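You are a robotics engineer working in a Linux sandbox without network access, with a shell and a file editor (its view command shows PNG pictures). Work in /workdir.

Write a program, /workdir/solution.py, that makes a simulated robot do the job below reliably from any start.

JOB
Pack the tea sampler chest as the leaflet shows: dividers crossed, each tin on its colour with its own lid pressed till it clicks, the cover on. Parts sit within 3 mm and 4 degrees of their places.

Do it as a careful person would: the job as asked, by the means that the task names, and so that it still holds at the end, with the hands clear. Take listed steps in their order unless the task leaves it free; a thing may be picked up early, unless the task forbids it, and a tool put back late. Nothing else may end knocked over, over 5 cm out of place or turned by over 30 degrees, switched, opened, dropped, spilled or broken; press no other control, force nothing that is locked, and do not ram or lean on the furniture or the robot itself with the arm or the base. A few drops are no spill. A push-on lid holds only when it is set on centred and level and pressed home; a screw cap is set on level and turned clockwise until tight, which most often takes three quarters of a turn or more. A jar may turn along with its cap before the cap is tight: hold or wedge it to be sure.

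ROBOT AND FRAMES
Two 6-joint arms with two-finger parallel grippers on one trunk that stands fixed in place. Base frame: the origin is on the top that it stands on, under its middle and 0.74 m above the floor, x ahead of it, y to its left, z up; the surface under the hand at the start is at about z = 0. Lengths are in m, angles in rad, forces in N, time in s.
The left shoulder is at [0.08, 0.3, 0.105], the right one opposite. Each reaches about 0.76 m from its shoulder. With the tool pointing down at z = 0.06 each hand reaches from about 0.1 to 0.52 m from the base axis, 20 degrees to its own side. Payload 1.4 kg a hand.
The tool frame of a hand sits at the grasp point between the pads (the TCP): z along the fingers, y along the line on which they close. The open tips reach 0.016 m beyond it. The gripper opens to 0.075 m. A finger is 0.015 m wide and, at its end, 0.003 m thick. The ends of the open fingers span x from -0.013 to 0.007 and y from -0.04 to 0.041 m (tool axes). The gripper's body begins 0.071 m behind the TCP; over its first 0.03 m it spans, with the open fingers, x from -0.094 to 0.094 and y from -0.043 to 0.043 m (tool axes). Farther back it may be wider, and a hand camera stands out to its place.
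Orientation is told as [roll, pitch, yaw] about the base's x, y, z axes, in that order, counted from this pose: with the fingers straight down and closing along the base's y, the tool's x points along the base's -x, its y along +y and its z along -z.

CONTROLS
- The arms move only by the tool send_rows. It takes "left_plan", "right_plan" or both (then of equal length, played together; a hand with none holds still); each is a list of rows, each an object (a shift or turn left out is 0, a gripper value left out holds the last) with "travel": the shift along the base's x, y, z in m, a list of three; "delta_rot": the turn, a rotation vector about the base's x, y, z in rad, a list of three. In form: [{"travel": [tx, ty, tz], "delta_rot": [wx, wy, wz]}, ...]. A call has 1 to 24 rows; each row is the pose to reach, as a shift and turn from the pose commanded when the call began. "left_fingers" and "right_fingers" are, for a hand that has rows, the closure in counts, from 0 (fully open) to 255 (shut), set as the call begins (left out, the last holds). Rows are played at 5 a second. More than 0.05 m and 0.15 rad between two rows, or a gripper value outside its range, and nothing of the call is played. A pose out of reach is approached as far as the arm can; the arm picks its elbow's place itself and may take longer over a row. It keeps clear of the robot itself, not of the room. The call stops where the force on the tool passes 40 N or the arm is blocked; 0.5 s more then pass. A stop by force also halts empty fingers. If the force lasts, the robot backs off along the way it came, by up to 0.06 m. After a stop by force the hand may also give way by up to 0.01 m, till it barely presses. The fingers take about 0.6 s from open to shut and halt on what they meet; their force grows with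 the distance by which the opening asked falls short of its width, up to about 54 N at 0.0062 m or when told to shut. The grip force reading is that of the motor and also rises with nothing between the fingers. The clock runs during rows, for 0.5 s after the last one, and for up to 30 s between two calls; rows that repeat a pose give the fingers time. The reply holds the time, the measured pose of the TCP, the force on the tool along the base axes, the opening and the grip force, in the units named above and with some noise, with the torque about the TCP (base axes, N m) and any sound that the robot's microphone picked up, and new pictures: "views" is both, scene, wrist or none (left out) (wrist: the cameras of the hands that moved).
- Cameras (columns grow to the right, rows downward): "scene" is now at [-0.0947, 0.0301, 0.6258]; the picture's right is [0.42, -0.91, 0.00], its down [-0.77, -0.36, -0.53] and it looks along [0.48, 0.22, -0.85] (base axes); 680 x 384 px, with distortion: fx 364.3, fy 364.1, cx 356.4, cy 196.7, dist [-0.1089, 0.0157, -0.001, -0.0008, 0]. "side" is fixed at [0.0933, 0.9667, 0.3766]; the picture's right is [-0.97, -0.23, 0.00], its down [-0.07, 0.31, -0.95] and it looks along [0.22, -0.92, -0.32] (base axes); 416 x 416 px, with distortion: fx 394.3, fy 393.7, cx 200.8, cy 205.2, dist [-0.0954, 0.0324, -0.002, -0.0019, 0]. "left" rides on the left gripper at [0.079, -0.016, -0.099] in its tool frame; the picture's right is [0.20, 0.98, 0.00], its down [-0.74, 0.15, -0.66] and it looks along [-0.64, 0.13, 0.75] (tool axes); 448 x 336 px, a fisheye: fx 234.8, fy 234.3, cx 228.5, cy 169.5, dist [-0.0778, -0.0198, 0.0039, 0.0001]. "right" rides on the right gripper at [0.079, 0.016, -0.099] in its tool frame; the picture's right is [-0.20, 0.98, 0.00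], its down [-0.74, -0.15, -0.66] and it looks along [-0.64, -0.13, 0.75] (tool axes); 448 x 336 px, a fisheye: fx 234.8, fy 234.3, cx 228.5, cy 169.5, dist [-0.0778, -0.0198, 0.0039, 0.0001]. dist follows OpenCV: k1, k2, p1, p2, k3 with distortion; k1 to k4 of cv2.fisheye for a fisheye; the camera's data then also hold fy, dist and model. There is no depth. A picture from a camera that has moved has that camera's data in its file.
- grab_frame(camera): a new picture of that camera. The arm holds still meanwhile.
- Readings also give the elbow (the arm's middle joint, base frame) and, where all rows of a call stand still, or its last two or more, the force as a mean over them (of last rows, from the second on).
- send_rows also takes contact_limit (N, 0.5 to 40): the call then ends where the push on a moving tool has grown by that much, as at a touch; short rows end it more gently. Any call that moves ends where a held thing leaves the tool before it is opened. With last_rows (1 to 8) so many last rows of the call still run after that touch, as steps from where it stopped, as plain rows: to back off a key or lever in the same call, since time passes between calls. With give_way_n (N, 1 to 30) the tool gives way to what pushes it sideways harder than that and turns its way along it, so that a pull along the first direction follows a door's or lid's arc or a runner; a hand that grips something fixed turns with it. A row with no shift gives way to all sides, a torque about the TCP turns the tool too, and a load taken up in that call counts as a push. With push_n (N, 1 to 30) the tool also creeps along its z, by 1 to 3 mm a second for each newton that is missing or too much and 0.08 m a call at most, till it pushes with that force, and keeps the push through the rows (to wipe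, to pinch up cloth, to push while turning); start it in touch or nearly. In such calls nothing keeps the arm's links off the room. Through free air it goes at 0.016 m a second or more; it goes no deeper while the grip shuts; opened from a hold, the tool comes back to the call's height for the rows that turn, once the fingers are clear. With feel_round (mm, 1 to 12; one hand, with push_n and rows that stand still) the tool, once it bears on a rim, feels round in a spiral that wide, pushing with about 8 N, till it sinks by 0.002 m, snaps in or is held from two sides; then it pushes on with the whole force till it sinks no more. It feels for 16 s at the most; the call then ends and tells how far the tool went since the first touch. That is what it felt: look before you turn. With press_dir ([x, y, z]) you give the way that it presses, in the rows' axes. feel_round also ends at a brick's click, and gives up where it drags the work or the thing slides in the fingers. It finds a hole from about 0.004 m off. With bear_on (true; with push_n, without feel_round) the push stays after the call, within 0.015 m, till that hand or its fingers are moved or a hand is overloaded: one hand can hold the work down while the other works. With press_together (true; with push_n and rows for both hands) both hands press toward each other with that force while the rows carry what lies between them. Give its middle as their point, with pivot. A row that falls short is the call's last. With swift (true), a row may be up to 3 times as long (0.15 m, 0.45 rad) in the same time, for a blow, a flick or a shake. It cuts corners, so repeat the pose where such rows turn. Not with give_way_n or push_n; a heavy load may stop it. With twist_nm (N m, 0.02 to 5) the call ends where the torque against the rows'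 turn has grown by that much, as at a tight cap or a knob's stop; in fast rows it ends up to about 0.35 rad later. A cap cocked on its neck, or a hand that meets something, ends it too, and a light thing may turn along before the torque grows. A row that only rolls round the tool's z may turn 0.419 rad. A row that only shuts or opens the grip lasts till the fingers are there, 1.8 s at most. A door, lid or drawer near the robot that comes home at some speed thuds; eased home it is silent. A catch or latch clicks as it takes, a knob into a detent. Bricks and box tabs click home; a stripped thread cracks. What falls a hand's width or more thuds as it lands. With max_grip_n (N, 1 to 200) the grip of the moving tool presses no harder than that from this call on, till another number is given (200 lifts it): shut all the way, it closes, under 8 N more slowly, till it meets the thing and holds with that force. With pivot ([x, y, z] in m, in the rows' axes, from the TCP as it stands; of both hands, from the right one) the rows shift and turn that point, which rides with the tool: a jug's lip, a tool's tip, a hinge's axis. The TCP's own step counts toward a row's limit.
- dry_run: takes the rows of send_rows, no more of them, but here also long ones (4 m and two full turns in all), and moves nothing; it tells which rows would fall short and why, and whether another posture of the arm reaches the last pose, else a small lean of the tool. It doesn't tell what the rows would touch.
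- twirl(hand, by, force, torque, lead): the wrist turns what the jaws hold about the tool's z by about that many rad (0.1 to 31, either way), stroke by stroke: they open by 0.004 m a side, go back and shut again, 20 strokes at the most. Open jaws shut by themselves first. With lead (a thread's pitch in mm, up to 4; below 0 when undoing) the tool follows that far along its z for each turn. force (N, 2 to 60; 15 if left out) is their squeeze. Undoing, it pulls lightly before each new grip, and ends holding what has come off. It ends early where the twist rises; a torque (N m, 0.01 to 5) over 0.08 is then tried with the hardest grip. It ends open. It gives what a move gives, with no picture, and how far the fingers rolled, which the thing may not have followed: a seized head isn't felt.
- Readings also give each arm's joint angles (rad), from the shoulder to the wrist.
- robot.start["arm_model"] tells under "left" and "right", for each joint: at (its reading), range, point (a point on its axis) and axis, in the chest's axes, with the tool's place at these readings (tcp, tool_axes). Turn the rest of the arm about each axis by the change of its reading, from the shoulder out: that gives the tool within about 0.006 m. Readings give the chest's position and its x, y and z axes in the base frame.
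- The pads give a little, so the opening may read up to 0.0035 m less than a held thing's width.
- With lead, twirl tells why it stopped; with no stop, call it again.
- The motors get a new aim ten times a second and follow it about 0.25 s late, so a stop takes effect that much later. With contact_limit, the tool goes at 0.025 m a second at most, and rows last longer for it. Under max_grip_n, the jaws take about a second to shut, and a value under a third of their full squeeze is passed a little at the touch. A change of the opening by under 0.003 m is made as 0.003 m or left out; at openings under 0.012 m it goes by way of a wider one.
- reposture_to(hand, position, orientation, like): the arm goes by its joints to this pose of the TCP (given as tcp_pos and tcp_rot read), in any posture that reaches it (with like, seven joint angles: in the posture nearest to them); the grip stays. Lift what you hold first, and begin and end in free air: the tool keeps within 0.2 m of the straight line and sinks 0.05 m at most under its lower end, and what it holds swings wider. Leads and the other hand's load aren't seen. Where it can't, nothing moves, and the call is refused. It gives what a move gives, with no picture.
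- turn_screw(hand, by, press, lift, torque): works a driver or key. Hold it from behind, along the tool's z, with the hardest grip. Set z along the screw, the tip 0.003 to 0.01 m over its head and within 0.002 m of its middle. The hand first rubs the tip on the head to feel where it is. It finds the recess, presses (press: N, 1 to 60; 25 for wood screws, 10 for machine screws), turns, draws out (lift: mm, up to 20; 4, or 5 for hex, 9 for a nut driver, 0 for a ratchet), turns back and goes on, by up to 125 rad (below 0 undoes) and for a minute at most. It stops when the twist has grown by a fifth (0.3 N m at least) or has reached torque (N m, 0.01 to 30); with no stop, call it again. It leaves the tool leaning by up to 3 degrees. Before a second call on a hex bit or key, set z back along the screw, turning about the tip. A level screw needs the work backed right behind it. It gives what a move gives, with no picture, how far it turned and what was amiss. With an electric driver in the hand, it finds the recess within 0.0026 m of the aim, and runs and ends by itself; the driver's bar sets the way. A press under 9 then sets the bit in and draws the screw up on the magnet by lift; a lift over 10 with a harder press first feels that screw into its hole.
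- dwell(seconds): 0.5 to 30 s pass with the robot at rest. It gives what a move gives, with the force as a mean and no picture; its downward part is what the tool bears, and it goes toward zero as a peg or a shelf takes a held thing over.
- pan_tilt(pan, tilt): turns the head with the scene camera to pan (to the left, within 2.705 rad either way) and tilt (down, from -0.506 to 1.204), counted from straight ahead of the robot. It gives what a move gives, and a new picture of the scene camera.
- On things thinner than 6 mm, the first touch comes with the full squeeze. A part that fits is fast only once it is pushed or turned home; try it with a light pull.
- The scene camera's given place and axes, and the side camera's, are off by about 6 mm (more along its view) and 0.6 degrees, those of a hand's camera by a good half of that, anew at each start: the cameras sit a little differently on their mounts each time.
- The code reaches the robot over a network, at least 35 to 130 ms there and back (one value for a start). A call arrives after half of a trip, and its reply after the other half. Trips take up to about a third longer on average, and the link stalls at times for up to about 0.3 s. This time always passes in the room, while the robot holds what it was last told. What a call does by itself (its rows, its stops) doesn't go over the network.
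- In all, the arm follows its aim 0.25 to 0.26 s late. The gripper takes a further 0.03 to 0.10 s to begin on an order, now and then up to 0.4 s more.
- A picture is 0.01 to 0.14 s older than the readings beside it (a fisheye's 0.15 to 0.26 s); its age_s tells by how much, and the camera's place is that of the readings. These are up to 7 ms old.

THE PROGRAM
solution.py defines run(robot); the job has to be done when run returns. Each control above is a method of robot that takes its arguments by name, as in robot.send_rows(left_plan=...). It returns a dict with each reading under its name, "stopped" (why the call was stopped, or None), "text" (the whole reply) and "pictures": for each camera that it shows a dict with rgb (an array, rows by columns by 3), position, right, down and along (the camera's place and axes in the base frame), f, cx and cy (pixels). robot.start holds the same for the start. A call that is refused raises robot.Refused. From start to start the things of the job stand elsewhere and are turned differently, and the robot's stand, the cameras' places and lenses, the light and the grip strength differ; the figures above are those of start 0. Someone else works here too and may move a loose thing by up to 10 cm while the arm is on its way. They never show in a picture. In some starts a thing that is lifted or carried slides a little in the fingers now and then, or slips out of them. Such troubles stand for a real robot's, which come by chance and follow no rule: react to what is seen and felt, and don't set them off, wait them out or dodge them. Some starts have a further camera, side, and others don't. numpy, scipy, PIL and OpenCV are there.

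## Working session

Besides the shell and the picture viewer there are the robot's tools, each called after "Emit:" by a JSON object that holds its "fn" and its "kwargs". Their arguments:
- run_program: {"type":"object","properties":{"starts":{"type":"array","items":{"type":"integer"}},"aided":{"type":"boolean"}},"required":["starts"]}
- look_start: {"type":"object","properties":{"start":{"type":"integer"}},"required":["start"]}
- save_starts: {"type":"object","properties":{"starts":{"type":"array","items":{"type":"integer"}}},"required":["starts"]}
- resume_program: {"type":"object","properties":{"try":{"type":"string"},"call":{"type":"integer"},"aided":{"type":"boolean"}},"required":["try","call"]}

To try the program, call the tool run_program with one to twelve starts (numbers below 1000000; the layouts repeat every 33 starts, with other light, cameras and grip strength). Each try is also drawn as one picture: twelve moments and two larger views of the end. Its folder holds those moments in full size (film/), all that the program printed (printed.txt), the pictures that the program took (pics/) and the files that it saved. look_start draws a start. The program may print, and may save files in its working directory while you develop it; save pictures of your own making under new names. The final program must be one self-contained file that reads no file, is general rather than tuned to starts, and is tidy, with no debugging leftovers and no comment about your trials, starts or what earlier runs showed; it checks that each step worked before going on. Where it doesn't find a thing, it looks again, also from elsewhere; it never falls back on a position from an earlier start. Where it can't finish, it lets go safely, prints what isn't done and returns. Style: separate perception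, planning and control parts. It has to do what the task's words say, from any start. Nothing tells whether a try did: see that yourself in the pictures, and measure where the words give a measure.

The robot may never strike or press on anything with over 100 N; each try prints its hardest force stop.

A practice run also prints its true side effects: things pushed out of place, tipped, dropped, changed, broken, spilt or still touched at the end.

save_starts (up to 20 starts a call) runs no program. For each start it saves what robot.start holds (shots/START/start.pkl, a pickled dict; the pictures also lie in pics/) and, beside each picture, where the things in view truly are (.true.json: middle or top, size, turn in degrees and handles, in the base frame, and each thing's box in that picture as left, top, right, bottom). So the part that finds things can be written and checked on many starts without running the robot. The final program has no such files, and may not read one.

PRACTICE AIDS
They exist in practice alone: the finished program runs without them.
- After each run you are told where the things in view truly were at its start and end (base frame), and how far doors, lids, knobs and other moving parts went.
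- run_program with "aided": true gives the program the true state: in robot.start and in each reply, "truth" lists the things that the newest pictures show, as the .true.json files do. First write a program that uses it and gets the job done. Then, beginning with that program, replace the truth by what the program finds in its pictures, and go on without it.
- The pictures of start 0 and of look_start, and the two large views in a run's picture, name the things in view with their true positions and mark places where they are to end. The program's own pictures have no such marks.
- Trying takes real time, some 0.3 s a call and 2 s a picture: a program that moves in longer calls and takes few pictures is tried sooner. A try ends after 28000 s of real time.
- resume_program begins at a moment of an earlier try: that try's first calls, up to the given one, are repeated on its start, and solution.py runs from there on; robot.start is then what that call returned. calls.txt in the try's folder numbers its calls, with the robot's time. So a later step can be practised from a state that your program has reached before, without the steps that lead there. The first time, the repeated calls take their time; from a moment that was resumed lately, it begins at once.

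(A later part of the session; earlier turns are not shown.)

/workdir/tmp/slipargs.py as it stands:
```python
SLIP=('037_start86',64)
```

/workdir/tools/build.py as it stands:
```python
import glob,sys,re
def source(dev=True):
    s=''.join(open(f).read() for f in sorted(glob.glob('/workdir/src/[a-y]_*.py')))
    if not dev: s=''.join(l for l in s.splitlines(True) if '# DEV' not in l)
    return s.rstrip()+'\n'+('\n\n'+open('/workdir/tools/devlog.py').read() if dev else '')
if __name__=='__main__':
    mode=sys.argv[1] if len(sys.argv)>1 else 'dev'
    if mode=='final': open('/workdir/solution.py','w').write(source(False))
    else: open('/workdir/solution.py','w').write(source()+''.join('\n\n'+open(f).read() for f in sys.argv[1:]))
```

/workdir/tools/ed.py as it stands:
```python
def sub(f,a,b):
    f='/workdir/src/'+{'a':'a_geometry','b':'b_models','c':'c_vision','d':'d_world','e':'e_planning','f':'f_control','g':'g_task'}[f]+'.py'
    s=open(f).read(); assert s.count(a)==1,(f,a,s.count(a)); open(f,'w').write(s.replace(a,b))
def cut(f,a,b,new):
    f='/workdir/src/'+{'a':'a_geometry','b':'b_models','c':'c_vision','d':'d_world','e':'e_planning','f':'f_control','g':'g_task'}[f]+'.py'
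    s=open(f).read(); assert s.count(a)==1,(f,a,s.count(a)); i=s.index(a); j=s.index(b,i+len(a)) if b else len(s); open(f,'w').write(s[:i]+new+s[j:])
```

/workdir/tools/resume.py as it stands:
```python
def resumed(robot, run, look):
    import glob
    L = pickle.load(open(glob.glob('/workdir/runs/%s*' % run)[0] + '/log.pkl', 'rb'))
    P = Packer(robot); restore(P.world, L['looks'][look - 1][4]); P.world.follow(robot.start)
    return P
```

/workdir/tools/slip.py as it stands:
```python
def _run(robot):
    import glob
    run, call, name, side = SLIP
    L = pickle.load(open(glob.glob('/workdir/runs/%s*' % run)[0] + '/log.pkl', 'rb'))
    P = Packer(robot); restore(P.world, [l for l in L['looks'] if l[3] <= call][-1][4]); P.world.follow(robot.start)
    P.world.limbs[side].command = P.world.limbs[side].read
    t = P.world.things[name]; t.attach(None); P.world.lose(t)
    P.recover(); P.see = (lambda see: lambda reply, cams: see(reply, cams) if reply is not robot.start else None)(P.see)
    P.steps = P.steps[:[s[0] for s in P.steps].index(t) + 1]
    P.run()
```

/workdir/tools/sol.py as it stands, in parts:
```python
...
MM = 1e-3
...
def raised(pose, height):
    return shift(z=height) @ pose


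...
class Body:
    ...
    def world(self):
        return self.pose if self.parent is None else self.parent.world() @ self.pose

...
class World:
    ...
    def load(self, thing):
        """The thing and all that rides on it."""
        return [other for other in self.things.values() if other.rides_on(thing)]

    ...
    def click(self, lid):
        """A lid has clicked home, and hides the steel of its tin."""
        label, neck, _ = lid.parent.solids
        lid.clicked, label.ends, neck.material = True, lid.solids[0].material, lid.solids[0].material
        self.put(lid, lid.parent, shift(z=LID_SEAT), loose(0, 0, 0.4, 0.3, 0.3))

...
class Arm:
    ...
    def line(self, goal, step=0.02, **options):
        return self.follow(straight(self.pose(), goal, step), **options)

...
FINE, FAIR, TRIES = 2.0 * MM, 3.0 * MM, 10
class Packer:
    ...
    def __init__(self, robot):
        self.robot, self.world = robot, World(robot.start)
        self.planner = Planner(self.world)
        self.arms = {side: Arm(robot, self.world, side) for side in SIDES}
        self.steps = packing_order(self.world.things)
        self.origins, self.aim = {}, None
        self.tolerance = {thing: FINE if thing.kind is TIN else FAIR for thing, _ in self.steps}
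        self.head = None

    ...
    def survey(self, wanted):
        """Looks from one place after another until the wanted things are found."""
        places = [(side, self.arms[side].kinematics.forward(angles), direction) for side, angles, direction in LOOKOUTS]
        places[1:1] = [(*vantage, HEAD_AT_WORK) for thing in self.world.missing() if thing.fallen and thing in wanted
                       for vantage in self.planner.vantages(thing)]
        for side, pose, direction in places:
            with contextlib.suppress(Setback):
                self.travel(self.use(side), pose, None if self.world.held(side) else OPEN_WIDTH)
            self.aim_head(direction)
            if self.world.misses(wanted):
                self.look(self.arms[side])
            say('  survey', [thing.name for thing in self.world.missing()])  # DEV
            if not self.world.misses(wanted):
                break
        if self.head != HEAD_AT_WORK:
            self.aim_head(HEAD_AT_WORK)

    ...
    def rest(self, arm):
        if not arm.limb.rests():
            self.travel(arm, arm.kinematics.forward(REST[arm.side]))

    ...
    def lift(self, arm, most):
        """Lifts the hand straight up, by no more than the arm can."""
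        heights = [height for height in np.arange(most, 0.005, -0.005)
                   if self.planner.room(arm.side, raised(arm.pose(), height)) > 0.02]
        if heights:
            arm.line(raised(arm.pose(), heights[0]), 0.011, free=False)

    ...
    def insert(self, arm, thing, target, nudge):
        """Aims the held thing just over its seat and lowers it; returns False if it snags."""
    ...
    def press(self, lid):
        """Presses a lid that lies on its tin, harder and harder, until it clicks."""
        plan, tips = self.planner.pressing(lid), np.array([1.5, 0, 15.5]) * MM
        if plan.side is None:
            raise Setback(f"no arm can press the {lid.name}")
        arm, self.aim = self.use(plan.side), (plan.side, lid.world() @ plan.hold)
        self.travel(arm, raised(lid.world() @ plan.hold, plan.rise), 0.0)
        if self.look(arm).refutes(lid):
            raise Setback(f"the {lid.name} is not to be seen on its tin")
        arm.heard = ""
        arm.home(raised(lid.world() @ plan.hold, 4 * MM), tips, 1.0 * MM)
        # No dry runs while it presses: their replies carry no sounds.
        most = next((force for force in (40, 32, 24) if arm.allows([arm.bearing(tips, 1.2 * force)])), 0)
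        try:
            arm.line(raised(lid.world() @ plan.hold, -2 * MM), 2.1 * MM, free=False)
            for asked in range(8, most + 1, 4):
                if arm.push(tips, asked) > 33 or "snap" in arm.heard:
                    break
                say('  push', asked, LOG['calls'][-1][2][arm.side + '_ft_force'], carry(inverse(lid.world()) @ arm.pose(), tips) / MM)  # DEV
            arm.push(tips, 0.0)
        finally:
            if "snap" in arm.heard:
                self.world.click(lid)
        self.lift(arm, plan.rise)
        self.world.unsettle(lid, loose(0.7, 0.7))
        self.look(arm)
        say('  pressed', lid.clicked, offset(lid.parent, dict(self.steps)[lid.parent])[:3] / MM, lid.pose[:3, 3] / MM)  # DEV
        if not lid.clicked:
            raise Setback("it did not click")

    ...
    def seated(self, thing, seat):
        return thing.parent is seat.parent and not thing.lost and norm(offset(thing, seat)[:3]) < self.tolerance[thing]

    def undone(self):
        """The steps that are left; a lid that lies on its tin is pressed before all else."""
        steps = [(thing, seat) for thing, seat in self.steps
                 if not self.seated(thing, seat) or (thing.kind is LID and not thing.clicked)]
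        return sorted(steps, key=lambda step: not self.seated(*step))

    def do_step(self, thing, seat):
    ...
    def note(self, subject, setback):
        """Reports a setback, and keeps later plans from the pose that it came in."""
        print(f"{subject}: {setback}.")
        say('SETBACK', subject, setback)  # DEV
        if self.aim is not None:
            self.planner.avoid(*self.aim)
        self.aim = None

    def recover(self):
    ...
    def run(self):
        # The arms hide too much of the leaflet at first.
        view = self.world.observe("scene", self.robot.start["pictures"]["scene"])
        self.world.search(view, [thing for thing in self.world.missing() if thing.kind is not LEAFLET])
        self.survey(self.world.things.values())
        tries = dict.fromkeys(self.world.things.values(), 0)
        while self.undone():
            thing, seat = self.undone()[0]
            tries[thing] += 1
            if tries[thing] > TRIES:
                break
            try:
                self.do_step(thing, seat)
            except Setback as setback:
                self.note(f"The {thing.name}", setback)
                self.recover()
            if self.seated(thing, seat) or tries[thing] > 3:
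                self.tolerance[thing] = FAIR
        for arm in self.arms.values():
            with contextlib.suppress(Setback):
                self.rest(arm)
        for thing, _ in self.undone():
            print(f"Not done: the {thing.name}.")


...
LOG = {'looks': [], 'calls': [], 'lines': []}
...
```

```bash
cd /workdir; cat src/e_planning.py
```

```text
# ======================================================================================
# Planning: seats, holds and routes
# ======================================================================================

TRAVEL_HEIGHT = 0.085


class Setback(Exception):
    """A step did not work out."""


def stance(position, heading, tilt, roll=0.0):
    """The tool's pose with its pads at a position and its fingers leaning toward a heading."""
    return upright(*position, heading) @ turn(0, roll) @ turn(1, -tilt) @ TOOL_DOWN @ inverse(PAD)


def packing_order(things):
    """The leaflet's steps: each thing with its seat."""
    chest = things["chest"]
    steps = [("dark divider", shift(z=FLOOR), chest), ("pale divider", upright(0, 0, FLOOR, np.pi / 2), chest)]
    steps += [(colour + " tin", shift(*np.array(SPOTS[colour]) * MM, FLOOR), chest) for colour in COLOURS]
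    steps += [(colour + " lid", shift(z=LID_SEAT), things[colour + " tin"]) for colour in COLOURS]
    steps += [("cover", shift(z=LEDGE), chest)]
    return [(things[name], Body("seat", (), pose, parent)) for name, pose, parent in steps]


def open_width(thing):
    """The opening with which the fingers come down round a thing."""
    packed = thing.parent is not None and thing.kind is not DIVIDER
    return release_width(thing) if packed else min(thing.kind.grip_width + 22 * MM, OPEN_WIDTH)


def release_width(thing):
    return thing.kind.grip_width + 11 * MM


def carrying(thing, target, height):
    """The tool's pose that holds the thing in its hand at a height over a target."""
    return raised(target.world() @ inverse(thing.pose), height)


def offset(thing, target):
    """How far a thing is from a target, along the base's axes."""
    return difference(thing.world(), target.world())


def straight(start, goal, step=0.02):
    """Poses along a straight line, without the start."""
    change = difference(goal, start)
    count = int(max(norm(change[:3]) / step, norm(change[3:]) / 0.1)) + 1
    return [displaced(start, change * (index + 1) / count) for index in range(count)]


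@dataclass(order=True)
class Station:
    """The tool's pose in which a thing is taken or left, and how far it can rise from there."""
    cost: float = np.inf
    rise: float = 0.0
    turn: float = 0.0


@dataclass
class Plan:
    """Which arm takes a thing, and how: the hold is the tool's pose in the thing's frame."""
    cost: float = np.inf
    side: str = None
    hold: np.ndarray = None
    rise: float = 0.0


class Planner:
    """Chooses holds and routes that an arm reaches with room to spare while the other one rests."""

    TILTS = np.array([-20, -10, -5, 0, 5, 10, 20, 30, 40, 45, 50, 55]) * DEG
    # Flatter fingers reach farther, but their camera cannot see a seat.
    FLAT_TILTS = np.array([60, 65, 68, 70]) * DEG
    # Where along a divider the pads may hold it, and what that costs.
    SLIDES = {-0.028: 0, -0.037: 0.8, -0.045: 1, -0.018: 2, -0.056: 4, 0.028: 1.5, 0.037: 2.5, 0.045: 3, 0.018: 3}
    # By how many degrees they may be askew to it as they close, which turns its block along, and what that costs.
    SKEWS = {0: 0, -12: 15, 12: 15}
    # Between which distances from its base an arm may swing from one place to another.
    RINGS = ((0, 1), (0.22, 0.46), (0.27, 0.36), (0.16, 0.19))
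    # The hand takes on its new orientation during that swing, before it, or after it.
    TURNS = ((0, 1), (1, 1), (0, 0))
    LEAST_ROOM, LEAST_GAP, GOOD_GAP, GOOD_COST = 0.06, 1 * MM, 12 * MM, 9.0
    # How far the hand's body and the arm keep from all else as a rule, and where there is no other way.
    MARGINS = (10 * MM, 5 * MM, 2 * MM)

    def __init__(self, world):
        self.world, self.failures, self.margin = world, [], self.MARGINS[0]

    def surroundings(self, side):
        """The rest of the robot, with the other arm at rest: bodies and their poses."""
        limb, = (limb for other, limb in self.world.limbs.items() if other != side)
        frames = limb.kinematics.frames(REST[limb.side])
        return [*((body, body.pose) for body in (self.world.mast, limb.foot, self.world.limbs[side].foot)),
                *zip(limb.links[:4], frames), *((body, frames[-1]) for body in [limb.tool] + limb.fingers)]

    def avoid(self, side, pose):
        """Makes poses like this one, in which something went wrong, cost more; that arm's other poses there too."""
        self.failures.append((side, pose))

    def reluctance(self, side, pose):
        changes = [difference(pose, failed) for other, failed in self.failures if other == side]
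        return sum(1.2 + 4 * max(0, 1 - norm(change[3:]) / 0.6) for change in changes if norm(change[:3]) < 0.04)

    def room(self, side, pose):
        limb = self.world.limbs[side]
        angles = limb.kinematics.solve(pose)
        return limb.kinematics.room(None if angles is None else angles - limb.offsets())

    def gaps(self, side, pose, width, without=None, load=None):
        """For each obstacle, the room to spare round the hand at a pose and round its load."""
        limb = self.world.limbs[side]
        frames = limb.kinematics.frames(limb.kinematics.solve(pose))
        fine = [carry(pose @ shift(0, sign * width / 2), finger.points) for finger, sign in zip(limb.fingers, (1, -1))]
        if load is not None:
            fine.append(carry(pose @ load.pose, load.points))
        groups = [np.vstack(fine), carry(pose, limb.tool.points),
                  np.vstack([carry(frames[index], limb.links[index].points) for index in (2, 3)])]
        points, group = np.vstack(groups), np.repeat(np.arange(3), [len(members) for members in groups])
        margin = np.array([0, 0.8, 1.5])[group] * self.margin
        gaps = [(thing.gap(points) - margin).min() for thing in self.world.known()
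                if not thing.rides_on(without) and not thing.rides_on(load)]
        gaps += [body.gap(points, place).min() - self.margin for body, place in self.surroundings(side)]
        gaps += [limb.links[index].gap(points[group < 2], frames[index]).min() - 2 * MM for index in (0, 1)]
        return np.array(gaps + [(points[:, 2] - margin)[group > 0].min()])

    def tightness(self, gaps):
        return ((np.maximum(self.GOOD_GAP - gaps, 0) / (7 * MM)) ** 2).sum()

    def station(self, side, thing, pose, hold, width):
        """The best of the turns in which a thing looks the same at a pose, for this hold;
        less room is enough once the thing is in the hand."""
        least_room, least_gap = (0.03, -3 * MM) if self.world.held(side) else (self.LEAST_ROOM, self.LEAST_GAP)
        full_rise, options = max(TRAVEL_HEIGHT - thing.lowest(pose), thing.kind.entry + 0.02), []
        for angle in np.arange(0, 2 * np.pi - 0.01, thing.kind.period or 15 * DEG):
            low = pose @ turn(2, angle) @ hold
            slant = abs(low[2, 1])
            room = self.room(side, low) if lean_of(low) > 108 * DEG and slant < 0.55 else -1
            for shortfall in np.arange(0, full_rise - thing.kind.entry - 0.012, 0.015) if room > least_room else ():
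                least = min(room, self.room(side, raised(low, full_rise - shortfall)))
                if least > least_room:
                    roll, spin = self.world.limbs[side].kinematics.solve(low)[4:]
                    cost = (max(0, 0.3 - least) / 0.2) ** 2 + shortfall / 0.015 + (spin / 2) ** 2 + (roll / 0.7) ** 2
                    cost += (slant / 0.3) ** 2 + self.reluctance(side, low)
                    options.append(Station(cost, full_rise - shortfall, angle))
                    break
        best = Station()
        for option in sorted(options):
            if option.cost < best.cost:
                low = pose @ turn(2, option.turn) @ hold
                gaps = np.minimum(self.gaps(side, low, width, thing), self.gaps(side, raised(low, option.rise), width, thing))
                if gaps.min() > least_gap:
                    option.cost += self.tightness(gaps)
                    best = min(best, option)
        return best

    def holds(self, thing, pose, exact):
        """The ways to hold a thing that rests in a pose, each with what it costs in itself, the cheapest first."""
        if on_its_side(pose):
            return [(0.0, stance((0, 0, 27 * MM), 0, tilt * DEG)) for tilt in range(-145, 146, 10)]
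        height, holds = thing.kind.height - thing.kind.grip_depth, []
        for tilt in np.r_[self.TILTS, self.FLAT_TILTS if thing.kind is COVER and not exact else []]:
            cost = (tilt / (15 * DEG) - 1) ** 2
            if thing.kind is DIVIDER:
                # A leaning fingertip's corner must stay over the lugs of the block.
                holds += [(cost + self.SLIDES[slide] + self.SKEWS[skew],
                           stance((slide, 0, height + 6 * MM * abs(np.sin(tilt))), skew * DEG, tilt))
                          for slide, skew in itertools.product(self.SLIDES, self.SKEWS)]
            else:
                hold = stance((-2 * MM, 0, height + 4 * MM) if tilt in self.FLAT_TILTS else (0, 0, height), 0, tilt)
                holds += [(cost, turn(2, heading * DEG) @ hold) for heading in range(0, 180 if thing.kind is COVER else 1, 15)]
        return sorted(holds, key=lambda pair: pair[0])

    def direct(self, thing, start, seat):
        """The best way for one arm to bring a thing from a pose to a seat."""
        best = Plan()
        for (cost, hold), side in itertools.product(self.holds(thing, start, seat.parent is not None), SIDES):
            if cost < best.cost:
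                taking = self.station(side, thing, start, hold, open_width(thing))
                if cost + taking.cost < best.cost:
                    total, held = cost + taking.cost + 0.3 * self.world.limbs[side].rests(), squared(thing, inverse(hold))
                    total += self.station(side, thing, seat.world(), inverse(held), release_width(thing)).cost
                    if total < best.cost:
                        best = Plan(total, side, turn(2, taking.turn) @ hold, taking.rise)
        return best

    def free_spots(self, thing):
        """Seats on the table between the arms where a thing can wait, the roomiest first."""
        grid = np.array(list(itertools.product(np.arange(0.14, 0.43, 0.02), np.arange(-0.24, 0.25, 0.02), [0.01])))
        others = [other for other in self.world.known() if not other.rides_on(thing)] + [self.world.mast]
        reach = norm(thing.points[:, :2]).max()
        ring = np.array([[np.cos(angle), np.sin(angle), 0] for angle in np.arange(0, 2 * np.pi, 20 * DEG)])
        points = (grid[:, None] + np.vstack([ring * reach, ring * reach / 2])).reshape(-1, 3)
        spare = np.min([other.gap(points) for other in others], axis=0).reshape(len(grid), -1).min(1)
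        merit = np.where(spare > 0.015, np.minimum(spare, 0.04) - 0.1 * norm(grid[:, :2] - [0.27, 0]), -np.inf)
        while np.isfinite(merit.max()):
            x, y, _ = grid[merit.argmax()]
            merit[norm(grid[:, :2] - [x, y]) < 0.05] = -np.inf
            yield Body("spot", (), upright(x, y, 0, yaw_of(thing.world())))

    def reachable(self, side, thing, seats):
        """The first seat at which an arm can leave the thing that it holds."""
        for seat in seats:
            if np.isfinite(self.station(side, thing, seat.world(), inverse(thing.pose), release_width(thing)).cost):
                return seat
        raise Setback("there is no place to leave it")

    def legs(self, thing, seat):
        """The ways on for a thing, each as the seat of the next leg and that of the one after it.
        A thing may wait for the other arm on the table; a fallen tin is first stood up there,
        and before that laid down another way if need be."""
        spots = [] if thing.kind is DIVIDER else list(itertools.islice(self.free_spots(thing), 4))
        if not on_its_side(thing.world()):
            return [(seat, None)] + [(spot, seat) for spot in spots]
        return [(spot, None) for spot in spots] + [(Body("spot", (), spot.pose @ turn(2, yaw) @ LYING), spot)
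                                                   for spot in spots for yaw in np.arange(4) * np.pi / 2]

    def transfer(self, thing, seat):
        """How to take a thing that is bound for a seat, and where to bring it first."""
        best, target, cost = Plan(), None, np.inf
        for margin in self.MARGINS:
            self.margin = margin
            for first, second in self.legs(thing, seat):
                if second is None or cost > self.GOOD_COST:
                    plan = self.direct(thing, thing.world(), first)
                    total = plan.cost
                    if second is not None and total < cost:
                        total += 3 + self.direct(thing, first.world(), second).cost
                    if total < cost:
                        best, target, cost = plan, first, total
            if target is not None:
                break
        return best, target

    def pressing(self, lid):
        """Which arm presses a lid, and how: with shut fingertips, best right under the wrist."""
        best, top = Plan(), carry(lid.world(), [0, 0, LID_HEIGHT + 3.5 * MM])
        for side, tilt in itertools.product(SIDES, np.arange(10, 51, 5) * DEG):
            x, y, _ = top - self.world.limbs[side].kinematics.base
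            pose = stance(top, np.arctan2(y, x), tilt)
            cost = (tilt / (10 * DEG) - 1) ** 2 + 0.5 * self.world.limbs[side].rests() + self.reluctance(side, pose)
            if min(self.room(side, raised(pose, height)) for height in (-0.02, 0, 0.025)) > 0.12:
                gaps = self.gaps(side, pose, 0.0, lid.parent)
                if gaps.min() > self.LEAST_GAP and cost + 2 * self.tightness(gaps) < best.cost:
                    best = Plan(cost + 2 * self.tightness(gaps), side, inverse(lid.world()) @ pose, 0.025)
        return best

    def vantages(self, thing):
        """Arms and tool poses for looking from several sides at the place where a thing was last seen."""
        place = thing.world()[:3, 3] * [1, 1, 0]
        for spin, side in itertools.product((0, 60 * DEG, -60 * DEG), SIDES):
            x, y, _ = place - self.world.limbs[side].kinematics.base
            pose = shift(*place) @ turn(2, np.arctan2(y, x) + spin) @ stance((-0.04, 0, 0.13), 0, 15 * DEG)
            if self.room(side, pose) > 0.1 and self.gaps(side, pose, OPEN_WIDTH).min() > self.GOOD_GAP:
                yield side, pose

    def swings(self, side, goal):
        """Chains of poses from where the tool is to a goal, round the arm's base and over all things."""
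        limb = self.world.limbs[side]
        load, base = self.world.held(side), limb.kinematics.base

        def coordinates(pose):
            frame = pose @ PAD @ TOOL_DOWN
            x, y, z = frame[:3, 3] - base
            heading, roll, pitch = Rotation.from_matrix(frame[:3, :3]).as_euler("ZXY")
            return np.array([np.hypot(x, y), np.arctan2(y, x), z, wrap(heading - np.arctan2(y, x)), -pitch, roll])

        def pose_at(radius, swing, z, heading, tilt, roll):
            return stance(base + [radius * np.cos(swing), radius * np.sin(swing), z], swing + heading, tilt, roll)

        ends = [coordinates(limb.tool.world()), coordinates(goal)]
        level = TRAVEL_HEIGHT + (load.kind.height - load.kind.grip_depth if load else 0.005)
        for turns, (near, far), extra in itertools.product(self.TURNS, self.RINGS, (0, 0.025, 0.05, -0.015)):
            vias = [np.r_[np.clip(end[0], near, far), end[1], max(end[2], level + extra), ends[which][3:]]
                    for end, which in zip(ends, turns)]
            corners, poses = [ends[0], *vias, ends[1]], []
            for a, b in zip(corners, corners[1:]):
                change = (b - a) * [1, max(a[0], b[0]), 1, 1, 1, 1]
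                count = int(max(norm(change[:3]) / 0.03, (norm(change[3:]) + abs(b - a)[1]) / 0.11) + 0.9)
                poses += [pose_at(*(a + (b - a) * (index + 1) / count)) for index in range(count)]
            yield poses + [goal]

    def arcs(self, side, goal):
        """Chains of poses to a goal in which all joints move evenly, but for the shoulder, which lifts the arm."""
        limb = self.world.limbs[side]
        start, end = limb.angles(), limb.kinematics.solve(goal)
        for lift in (0.2, 0.4) if end is not None else ():
            shares = np.linspace(0, 1, int(norm(end - start) / 0.1) + 6)[1:, None]
            angles = start + (end - start) * shares - lift * np.sin(np.pi * shares) * np.eye(6)[1]
            yield [limb.kinematics.forward(step) for step in angles]

    def route(self, side, goal, width):
        """The first chain of poses to a goal that leaves enough room, else the roomiest."""
        start, load = self.world.limbs[side].tool.world(), self.world.held(side)
        if min(self.room(side, end) for end in (start, goal)) < -0.5:
            return None
        needed = min(self.GOOD_GAP, *(self.gaps(side, end, width, load=load).min() - MM for end in (start, goal)))
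        lowest = min((end @ PAD)[2, 3] for end in (start, goal)) - 5 * MM
        best, best_gap = None, min(0, needed)
        for poses in itertools.chain(self.swings(side, goal), self.arcs(side, goal)):
            if all(self.room(side, pose) > 0.02 and (pose @ PAD)[2, 3] > lowest for pose in poses):
                gap = min(self.gaps(side, pose, width, load=load).min() for pose in poses)
                if gap >= needed:
                    return poses
                if gap > best_gap:
                    best, best_gap = poses, gap
        return best
```

```bash
cd /workdir; cat tools/mk.sh tools/reput.py; ls tools; sed -n 312,330p runs/042_start284/calls.txt | cut -c1-150; grep -h 'blocked' runs/04[012]*/notes.txt | grep TEXT | cut -c1-90 | sed 's/.*TEXT//' | sort | uniq -c; grep -l 'blocked' runs/0[34]*/notes.txt
```

```text
#!/bin/bash
# mk.sh RUN CALL THING SIDE
echo "SLIP = ('$1', $2, '$3', '$4')" > /workdir/tmp/slipargs.py
cd /workdir; python3 tools/build.py tmp/slipargs.py tools/slip.py
def _run(robot):
    import glob
    run, call = SLIP[:2]
    L = pickle.load(open(glob.glob('/workdir/runs/%s*' % run)[0] + '/log.pkl', 'rb'))
    P = Packer(robot); l = [l for l in L['looks'] if l[3] <= call][-1]; assert l[3] == call
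    restore(P.world, l[4]); P.world.follow(robot.start)
    side = next(s for s in SIDES if P.world.held(s)); t = P.world.held(side)
    try: P.put(P.arms[side], t, dict(P.steps)[t])
    except Setback as e: print(e)
    print(*[x for x in LOG['lines'] if 'lower' in x or 'rubbed' in x], sep='\n')
build.py
devlog.py
dv.py
ed.py
exlib.py
geom.py
look.py
mk.sh
mont.py
pair.py
reput.py
resume.py
slip.py
sol.py
tab.py
vis.py
zoom.py
312 459.9 s dry_run
313 464.6 s send_rows
314 465.4 s send_rows
315 467.4 s send_rows
316 468.8 s send_rows
317 470.3 s send_rows
318 471.7 s send_rows
319 471.9 s dry_run
320 473.3 s send_rows
321 474.8 s send_rows
322 476.0 s send_rows
323 477.3 s send_rows
324 479.1 s send_rows
325 480.2 s send_rows
326 481.2 s send_rows
327 481.4 s dry_run
328 486.3 s send_rows
329 486.5 s dry_run
330 492.0 s send_rows
      1  heard: snap | stopped in row 2 (left hand): the arm was blocked (hand
      1  heard: snap | stopped in row 3 (right hand): the arm was blocked (han
      2  heard: snap | stopped in row 3 (right hand): the arm was blocked (hand
      2  stopped in row 3 (left hand): the arm was blocked (hand on something o
      2  stopped in row 3 (right hand): the arm was blocked (hand on something 
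runs/036_start20/notes.txt
runs/039_start185/notes.txt
runs/042_start218/notes.txt
runs/042_start284/notes.txt
runs/042_start317/notes.txt
```

```bash
cd /workdir; cat tools/resume.py; cat > tmp/b1.py <<'E'
import sys,glob,pickle,re,numpy as np
sys.path.insert(0,'/workdir/tools')
from scipy.spatial.transform import Rotation as R
np.set_printoptions(precision=3,suppress=True,linewidth=170)
for run in sys.argv[1:]:
  for d in sorted(glob.glob('/workdir/runs/'+run)):
    L=pickle.load(open(d+'/log.pkl','rb'))
    idx=[int(re.match(r'\[(\d+)',l).group(1)) for l in L['lines'] if ' push ' in l or 'blocked' in l and 'TEXT' in l or 'TEXT heard: snap' in l]
    prev=None;cum=0
    for i in idx:
        n,kw,r=L['calls'][i-1]
        side='left' if 'left_plan' in kw else 'right'
        if side+'_plan' not in kw: continue
        rows=kw[side+'_plan']
        if prev!=i-1: cum=np.zeros(6); p0=np.array(L['calls'][i-2][2].get(side+'_tcp_pos',[0,0,0]))
        cum=cum+np.r_[rows[-1]['travel'],rows[-1]['delta_rot']]; prev=i
        p=np.array(r[side+'_tcp_pos'])
        print(d[-8:],i,side[0],len(rows),'cum',cum,'moved',p-p0,'F',r[side+'_ft_force'][2],'r %.2f'%np.hypot(p[0],abs(p[1])-.3),'BLOCK' if r['stopped'] else '', r.get('heard',''))
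E
python3 tmp/b1.py 042_start284 042_start218 042_start317 042_start350 | cut -c1-190
```

```text
def resumed(robot, run, look):
    import glob
    L = pickle.load(open(glob.glob('/workdir/runs/%s*' % run)[0] + '/log.pkl', 'rb'))
    P = Packer(robot); restore(P.world, L['looks'][look - 1][4]); P.world.follow(robot.start)
    return P
start284 321 r 4 cum [-0.03  -0.019 -0.056 -0.106  0.181 -0.001] moved [-0.002 -0.001 -0.004] F 5.3 r 0.62  
start284 322 r 3 cum [-0.05  -0.03  -0.083 -0.163  0.282 -0.   ] moved [-0.004 -0.001 -0.007] F 13.6 r 0.62  
start284 323 r 3 cum [-0.07  -0.041 -0.107 -0.218  0.378  0.001] moved [-0.005 -0.001 -0.009] F 16.0 r 0.62  
start284 324 r 3 cum [-0.09  -0.052 -0.127 -0.272  0.471  0.001] moved [ 0.002  0.003 -0.001] F 0.3 r 0.63 BLOCK 
start284 343 l 5 cum [-0.031  0.024 -0.051  0.114  0.176  0.007] moved [ 0.     0.002 -0.003] F 8.6 r 0.63  
start284 344 l 3 cum [-0.052  0.039 -0.081  0.181  0.284  0.007] moved [ 0.004 -0.     0.001] F -0.1 r 0.63 BLOCK 
start284 361 r 5 cum [-0.03  -0.018 -0.056 -0.111  0.183  0.009] moved [-0.003 -0.    -0.004] F 6.8 r 0.62  
start284 362 r 3 cum [-0.05  -0.029 -0.083 -0.168  0.284  0.01 ] moved [-0.004 -0.001 -0.007] F 12.5 r 0.62  
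start284 363 r 3 cum [-0.07  -0.04  -0.106 -0.223  0.38   0.01 ] moved [-0.005 -0.001 -0.009] F 16.6 r 0.62  
start284 364 r 3 cum [-0.089 -0.052 -0.127 -0.276  0.472  0.01 ] moved [ 0.001  0.002 -0.001] F 0.7 r 0.63 BLOCK 
start284 377 l 5 cum [-0.034  0.022 -0.063  0.126  0.202  0.002] moved [-0.002  0.002 -0.003] F 7.1 r 0.63  
start284 378 l 3 cum [-0.056  0.037 -0.091  0.197  0.308  0.002] moved [-0.004  0.003 -0.006] F 14.8 r 0.62  
start284 379 l 3 cum [-0.08   0.051 -0.115  0.264  0.413  0.004] moved [ 0.001 -0.002 -0.   ] F 1.4 r 0.63 BLOCK 
start284 392 r 5 cum [-0.031 -0.018 -0.057 -0.107  0.189  0.012] moved [-0.002 -0.    -0.004] F 8.0 r 0.62  
start284 393 r 3 cum [-0.05  -0.028 -0.085 -0.161  0.289  0.013] moved [-0.004 -0.    -0.006] F 12.4 r 0.62  
start284 394 r 3 cum [-0.07  -0.039 -0.108 -0.217  0.386  0.014] moved [-0.005  0.    -0.008] F 16.4 r 0.62  
start284 395 r 3 cum [-0.089 -0.05  -0.128 -0.272  0.478  0.015] moved [-0.001  0.002 -0.002] F 0.9 r 0.62 BLOCK snap
start284 440 r 3 cum [-0.018 -0.01  -0.038 -0.066  0.118  0.011] moved [-0.001 -0.    -0.003] F 8.0 r 0.56  
start284 441 r 2 cum [-0.027 -0.016 -0.058 -0.1    0.181  0.01 ] moved [-0.001 -0.    -0.005] F 12.2 r 0.56  
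start284 442 r 2 cum [-0.038 -0.022 -0.076 -0.136  0.24   0.011] moved [-0.002 -0.    -0.007] F 18.0 r 0.56  snap
start284 483 l 4 cum [-0.03   0.014 -0.046  0.08   0.171 -0.004] moved [-0.002  0.002 -0.002] F 6.7 r 0.59  
start284 484 l 3 cum [-0.046  0.024 -0.068  0.132  0.261 -0.003] moved [-0.003  0.003 -0.005] F 12.3 r 0.59  snap
start284 522 l 3 cum [-0.023  0.014 -0.04   0.09   0.132 -0.003] moved [-0.002  0.    -0.002] F 8.2 r 0.55  
start284 523 l 2 cum [-0.036  0.023 -0.059  0.139  0.202 -0.004] moved [-0.003  0.001 -0.005] F 11.3 r 0.55  snap
start218 540 r 4 cum [-0.031 -0.021 -0.056 -0.106  0.188  0.007] moved [-0.001 -0.002 -0.004] F 8.7 r 0.62  
start218 541 r 3 cum [-0.049 -0.033 -0.084 -0.16   0.286  0.004] moved [-0.002 -0.003 -0.006] F 11.6 r 0.62  
start218 542 r 3 cum [-0.069 -0.045 -0.107 -0.215  0.383  0.003] moved [-0.004 -0.003 -0.01 ] F 17.3 r 0.62  
start218 543 r 3 cum [-0.09  -0.056 -0.128 -0.269  0.476  0.006] moved [ 0.002  0.    -0.001] F 5.7 r 0.62 BLOCK snap
start218 598 r 3 cum [-0.017 -0.01  -0.038 -0.072  0.115 -0.001] moved [-0.001  0.    -0.003] F 5.4 r 0.56  
start218 599 r 2 cum [-0.027 -0.015 -0.057 -0.107  0.178  0.001] moved [-0.002 -0.    -0.004] F 12.2 r 0.56  
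start218 600 r 2 cum [-0.037 -0.021 -0.075 -0.142  0.237  0.002] moved [-0.002 -0.001 -0.007] F 17.4 r 0.56  snap
start218 677 l 4 cum [-0.029  0.015 -0.044  0.087  0.169  0.009] moved [-0.001  0.001 -0.003] F 7.9 r 0.58  
start218 678 l 2 cum [-0.046  0.025 -0.066  0.135  0.253  0.006] moved [-0.002  0.002 -0.005] F 13.6 r 0.58  snap
start218 716 l 3 cum [-0.017  0.012 -0.036  0.078  0.114 -0.001] moved [-0.001  0.001 -0.002] F 7.4 r 0.54  
start218 717 l 2 cum [-0.027  0.018 -0.054  0.12   0.171 -0.001] moved [-0.002  0.001 -0.003] F 13.5 r 0.54  
start218 718 l 2 cum [-0.037  0.025 -0.07   0.16   0.226 -0.003] moved [-0.003  0.003 -0.005] F 17.8 r 0.54  
start218 719 l 3 cum [-0.048  0.033 -0.086  0.198  0.28  -0.002] moved [-0.004  0.004 -0.008] F 21.2 r 0.54  snap
start317 286 r 4 cum [-0.029 -0.019 -0.045 -0.091  0.169 -0.   ] moved [-0.002 -0.001 -0.003] F 7.3 r 0.62  
start317 287 r 3 cum [-0.048 -0.03  -0.071 -0.146  0.27  -0.001] moved [-0.003 -0.002 -0.006] F 11.9 r 0.62  
start317 288 r 3 cum [-0.068 -0.042 -0.095 -0.201  0.366 -0.001] moved [-0.004 -0.002 -0.008] F 16.8 r 0.62  
start317 289 r 3 cum [-0.088 -0.053 -0.115 -0.253  0.458 -0.002] moved [ 0.002  0.001 -0.001] F 0.4 r 0.62 BLOCK snap
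start317 333 r 3 cum [-0.018 -0.01  -0.037 -0.073  0.113  0.008] moved [-0.001 -0.    -0.003] F 6.1 r 0.56  
start317 334 r 2 cum [-0.028 -0.016 -0.057 -0.108  0.176  0.007] moved [-0.002  0.    -0.005] F 12.2 r 0.56  
start317 335 r 2 cum [-0.039 -0.022 -0.074 -0.143  0.235  0.008] moved [-0.004 -0.001 -0.007] F 18.2 r 0.56  
start317 336 r 2 cum [-0.05  -0.029 -0.091 -0.177  0.294  0.008] moved [-0.005 -0.    -0.01 ] F 22.1 r 0.56  snap
start317 413 l 4 cum [-0.029  0.011 -0.046  0.087  0.168 -0.007] moved [-0.001  0.001 -0.003] F 6.3 r 0.59  
start317 414 l 3 cum [-0.046  0.02  -0.069  0.137  0.256 -0.008] moved [-0.004  0.001 -0.004] F 13.0 r 0.59  
start317 415 l 3 cum [-0.064  0.029 -0.088  0.184  0.34  -0.01 ] moved [-0.005  0.001 -0.006] F 17.8 r 0.59  
start317 416 l 3 cum [-0.081  0.038 -0.105  0.228  0.423 -0.012] moved [-0.007  0.002 -0.009] F 20.7 r 0.58  
start317 417 l 2 cum [-0.099  0.047 -0.121  0.273  0.504 -0.011] moved [-0.001 -0.002 -0.003] F 6.0 r 0.59 BLOCK snap
start317 465 r 4 cum [-0.021 -0.016 -0.041 -0.103  0.133 -0.001] moved [-0.002  0.001 -0.003] F 7.1 r 0.55  
start317 466 r 2 cum [-0.034 -0.024 -0.062 -0.151  0.2    0.002] moved [-0.003  0.    -0.005] F 13.8 r 0.54  
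start317 467 r 2 cum [-0.046 -0.033 -0.081 -0.2    0.263  0.003] moved [-0.005 -0.    -0.006] F 17.6 r 0.54  
start317 468 r 2 cum [-0.059 -0.043 -0.097 -0.249  0.326  0.005] moved [-0.007 -0.001 -0.01 ] F 20.3 r 0.54  
start317 469 r 2 cum [-0.072 -0.052 -0.114 -0.297  0.387  0.006] moved [-0.007 -0.    -0.014] F 24.5 r 0.54  snap
start350 268 r 4 cum [-0.03  -0.019 -0.057 -0.112  0.179 -0.009] moved [-0.002 -0.001 -0.004] F 7.7 r 0.62  
start350 269 r 3 cum [-0.049 -0.031 -0.085 -0.169  0.28  -0.008] moved [-0.004 -0.001 -0.006] F 14.2 r 0.62  
start350 270 r 3 cum [-0.069 -0.042 -0.108 -0.224  0.376 -0.007] moved [-0.005 -0.001 -0.01 ] F 17.3 r 0.62  snap
start350 306 r 3 cum [-0.018 -0.011 -0.037 -0.073  0.118  0.   ] moved [-0.    -0.001 -0.003] F 9.5 r 0.56  
start350 307 r 2 cum [-0.027 -0.017 -0.057 -0.108  0.181 -0.001] moved [-0.001 -0.001 -0.006] F 14.3 r 0.56  snap
start350 364 l 4 cum [-0.028  0.015 -0.046  0.09   0.166 -0.001] moved [-0.001  0.001 -0.003] F 8.7 r 0.59  
start350 365 l 2 cum [-0.045  0.025 -0.07   0.137  0.25  -0.001] moved [-0.003  0.002 -0.005] F 12.8 r 0.59  
start350 366 l 2 cum [-0.064  0.035 -0.089  0.183  0.334 -0.002] moved [-0.005  0.003 -0.007] F 17.9 r 0.58  
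start350 367 l 2 cum [-0.083  0.045 -0.107  0.229  0.417 -0.003] moved [-0.007  0.003 -0.01 ] F 22.8 r 0.58  snap
start350 411 l 3 cum [-0.025  0.012 -0.029  0.076  0.122  0.003] moved [-0.002  0.    -0.002] F 6.6 r 0.55  
start350 412 l 2 cum [-0.038  0.02  -0.048  0.123  0.192  0.003] moved [-0.003  0.    -0.004] F 10.6 r 0.55  snap
```

```bash
cd /workdir; cp -r src tmp/src_ctx11_start; cat > tmp/e1.py <<'E'
import sys; sys.path.insert(0,'/workdir/tools')
from ed import *
sub('g','''        self.origins, self.aim = {}, None
''','''        self.origins, self.aim, self.tries = {}, None, dict.fromkeys(self.world.things.values(), 0)
''')
sub('g','''            for asked in range(8, most + 1, 4):
''','''            for asked in range(8, most + 1, 4 if self.tries[lid] < 3 else 8):
''')
sub('g','''        """Presses a lid that lies on its tin, harder and harder, until it clicks."""''',
'''        """Presses a lid that lies on its tin, harder and harder, until it clicks; a stubborn one more briskly."""''')
sub('g','''        tries = dict.fromkeys(self.world.things.values(), 0)
''','')
sub('g','''            tries[thing] += 1
            if tries[thing] > TRIES:''','''            self.tries[thing] += 1
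            if self.tries[thing] > TRIES:''')
sub('g','or tries[thing] > 3','or self.tries[thing] > 3')
sub('g','''        """The steps that are left; a lid that lies on its tin is pressed before all else."""
''','''        """The steps that are left; a lid that lies on its tin is pressed before all else.
        The cover goes on only when all else has been checked, and shuts that in."""
        if self.seated(*self.steps[-1]):
            return []
''')
E
python3 tmp/e1.py; cat > tmp/r1.py <<'E'
def _run(robot):
    P = resumed(robot, '042_start284', 93)
    lid = P.world.things['red lid']; P.tries[lid] = 3
    for k in range(3):
        try: P.press(lid)
        except Setback as e: P.note('lid', e); P.recover()
        if lid.clicked: break
    print(*[x for x in LOG['lines'] if 'push' in x or 'TEXT' in x or 'pressed' in x], sep='\n')
E
python3 tools/build.py tools/resume.py tmp/r1.py; grep -n '/93\]' runs/042_start284/notes.txt | head -3
```

```text
323:[308/93]       look left che=59/62 bt=9/13 cov=355/506 yt=47/53 gt=76/103 rl=69/91 blo=129/161
324:[308/93]   left [-0.  -0.   0.8 -0.   0.  -0. ] False
```

Emit:
{"fn": "resume_program", "kwargs": {"try": "042_start284", "call": 308, "aided": true}}

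```text
start 284: the program ran to its end; ended at 478 s after 16 calls; force stops 0; side effects: red tin lid is still touched; picture: runs/043_start284/film.png
truly, at the start (base frame, m): sampler chest middle [0.517, -0.004, 0.021], turned -156.0 degrees; dark divider middle [0.722, 0.171, 0.025], turned -175.0 degrees; pale divider middle [0.726, 0.119, 0.025], turned -175.0 degrees; red tea tin middle [0.116, -0.032, 0.029], turned 168.0 degrees; yellow tea tin middle [0.273, -0.276, 0.029], turned -27.0 degrees; green tea tin middle [0.317, 0.031, 0.029], turned 164.0 degrees; blue tea tin middle [0.354, 0.281, 0.029], turned -76.0 degrees; chest cover middle [0.768, -0.101, 0.035], turned -158.0 degrees; red tin lid middle [0.345, -0.058, 0.008], turned 16.0 degrees; yellow tin lid middle [0.216, -0.035, 0.008], turned -33.0 degrees; green tin lid middle [0.289, -0.171, 0.008], turned -51.0 degrees; blue tin lid middle [0.224, 0.086, 0.008], turned -2.0 degrees; leaflet middle [0.588, -0.346, 0.133], turned 179.0 degrees; divider block middle [0.724, 0.145, 0.01], turned -175.0 degrees
truly, at the end (base frame, m): sampler chest middle [0.517, -0.004, 0.021], turned -156.0 degrees; dark divider middle [0.516, -0.003, 0.025], turned -156.0 degrees; pale divider middle [0.516, -0.004, 0.025], turned 114.0 degrees; red tea tin middle [0.559, -0.018, 0.037], turned 117.0 degrees; yellow tea tin middle [0.499, -0.045, 0.037], turned 12.0 degrees; green tea tin middle [0.533, 0.038, 0.037], turned 173.0 degrees; blue tea tin middle [0.474, 0.012, 0.037], turned -97.0 degrees; chest cover middle [0.768, -0.101, 0.035], turned -158.0 degrees; red tin lid middle [0.558, -0.018, 0.063], turned 40.0 degrees; yellow tin lid middle [0.216, -0.035, 0.008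], turned -33.0 degrees; green tin lid middle [0.289, -0.171, 0.008], turned -51.0 degrees; blue tin lid middle [0.224, 0.086, 0.008], turned -2.0 degrees; divider block middle [0.729, 0.142, 0.01], turned 173.0 degrees; leaflet middle [0.588, -0.346, 0.133], turned 179.0 degrees
lid: stopped in row 4 (right hand): the arm was blocked (hand on something outside); the commanded pose is now the measured one.
[11/1]   push 8 [1.4, 0.1, 9.0] [ 1.3  0.3 15.3]
[12/1]   push 16 [0.7, 0.9, 17.4] [-2.7  0.6  9.4]
[13/1]       TEXT heard: snap | stopped in row 4 (right hand): the arm was blocked (hand on something outside); the commanded pose is now the measured one
tins off r 1.6 y 283.8 g 322.0 b 261.6
calls 15 looks 1 cpu 1 t 477.5
```

```bash
cd /workdir; cat > tmp/e2.py <<'E'
import sys; sys.path.insert(0,'/workdir/tools')
from ed import *
sub('g','''        try:
            arm.line(raised(lid.world() @ plan.hold, -2 * MM), 2.1 * MM, free=False)
''','''        with contextlib.suppress(Setback):
            arm.line(raised(lid.world() @ plan.hold, -2 * MM), 2.1 * MM, free=False)
''')
sub('g','''        finally:
            if "snap" in arm.heard:
                self.world.click(lid)
        self.lift(arm, plan.rise)
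''','''        if "snap" in arm.heard:
            self.world.click(lid)
        self.lift(arm, plan.rise)
''')
E
python3 tmp/e2.py; cat > tmp/r1.py <<'E'
def _run(robot):
    P = resumed(robot, '042_start284', 93)
    lid = P.world.things['red lid']; P.tries[lid] = 2
    for k in range(3):
        try: P.press(lid)
        except Setback as e: P.note('lid', e); P.recover()
        P.tries[lid] += 1
        if lid.clicked: break
    for a in P.arms.values(): P.rest(a)
    print(*[x for x in LOG['lines'] if 'push' in x or 'TEXT' in x or 'pressed' in x or 'resync' in x], sep='\n')
E
python3 tools/build.py tools/resume.py tmp/r1.py
```

```text
(no output)
```

Emit:
{"fn": "resume_program", "kwargs": {"try": "042_start284", "call": 308, "aided": true}}

```text
start 284: the program ran to its end; ended at 550 s after 55 calls; force stops 0; side effects: none; picture: runs/044_start284/film.png
truly, at the start (base frame, m): sampler chest middle [0.517, -0.004, 0.021], turned -156.0 degrees; dark divider middle [0.722, 0.171, 0.025], turned -175.0 degrees; pale divider middle [0.726, 0.119, 0.025], turned -175.0 degrees; red tea tin middle [0.116, -0.032, 0.029], turned 168.0 degrees; yellow tea tin middle [0.273, -0.276, 0.029], turned -27.0 degrees; green tea tin middle [0.317, 0.031, 0.029], turned 164.0 degrees; blue tea tin middle [0.354, 0.281, 0.029], turned -76.0 degrees; chest cover middle [0.768, -0.101, 0.035], turned -158.0 degrees; red tin lid middle [0.345, -0.058, 0.008], turned 16.0 degrees; yellow tin lid middle [0.216, -0.035, 0.008], turned -33.0 degrees; green tin lid middle [0.289, -0.171, 0.008], turned -51.0 degrees; blue tin lid middle [0.224, 0.086, 0.008], turned -2.0 degrees; leaflet middle [0.588, -0.346, 0.133], turned 179.0 degrees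; divider block middle [0.724, 0.145, 0.01], turned -175.0 degrees
truly, at the end (base frame, m): sampler chest middle [0.517, -0.004, 0.021], turned -156.0 degrees; dark divider middle [0.516, -0.003, 0.025], turned -156.0 degrees; pale divider middle [0.516, -0.004, 0.025], turned 114.0 degrees; red tea tin middle [0.558, -0.018, 0.037], turned 117.0 degrees; yellow tea tin middle [0.499, -0.045, 0.037], turned 12.0 degrees; green tea tin middle [0.533, 0.038, 0.037], turned 173.0 degrees; blue tea tin middle [0.474, 0.012, 0.037], turned -97.0 degrees; chest cover middle [0.768, -0.101, 0.035], turned -158.0 degrees; red tin lid middle [0.558, -0.018, 0.063], turned 40.0 degrees; yellow tin lid middle [0.216, -0.035, 0.008], turned -33.0 degrees; green tin lid middle [0.289, -0.171, 0.008], turned -51.0 degrees; blue tin lid middle [0.224, 0.086, 0.008], turned -2.0 degrees; leaflet middle [0.588, -0.346, 0.133], turned 179.0 degrees
lid: it did not click.
lid: it did not click.
[12/1]   push 8 [1.8, 1.1, 9.1] [ 0.7  0.4 15.2]
[13/1]   push 12 [-0.2, 0.4, 12.4] [-1.3  0.3 12.5]
[14/1]   push 16 [0.7, 0.4, 17.6] [-2.7  0.4 10.8]
[15/1]       TEXT stopped in row 3 (right hand): the arm was blocked (hand on something outside); the commanded pose is now the measured one
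[17/2]   pressed False [-1.4  0.5  0. ] [ 0.   0.  48.5]
[19/2]       resync [ 44.5  12.2 -39.7 -18.8 -23.  -30. ]
[33/3]   push 8 [-0.2, 0.3, 8.5] [ 3.6 -3.2 16.4]
[34/3]       TEXT stopped in row 5 (left hand): the arm was blocked (hand on something outside); the commanded pose is now the measured one
[36/4]   pressed False [-1.5  0.4  0. ] [-0.   0.  48.5]
[39/4]       resync [-22.  -43.3  23.3 -22.5   2.8  20.4]
[48/5]   push 8 [-0.5, 0.7, 5.8] [ 1.8  0.7 15.9]
[49/5]   push 16 [0.0, 0.3, 15.1] [-0.2  0.6 11.4]
[50/5]       TEXT heard: snap | stopped in row 4 (right hand): the arm was blocked (hand on something outside); the commanded pose is now the measured one
[52/6]   pressed True [-1.9 -0.1  0. ] [-0.  -0.  47.3]
[54/6]       resync [ 37.4  22.  -66.8  -1.4 -14.8 -25. ]
tins off r 1.6 y 283.8 g 322.0 b 261.6
calls 54 looks 6 cpu 3 t 549.5
```

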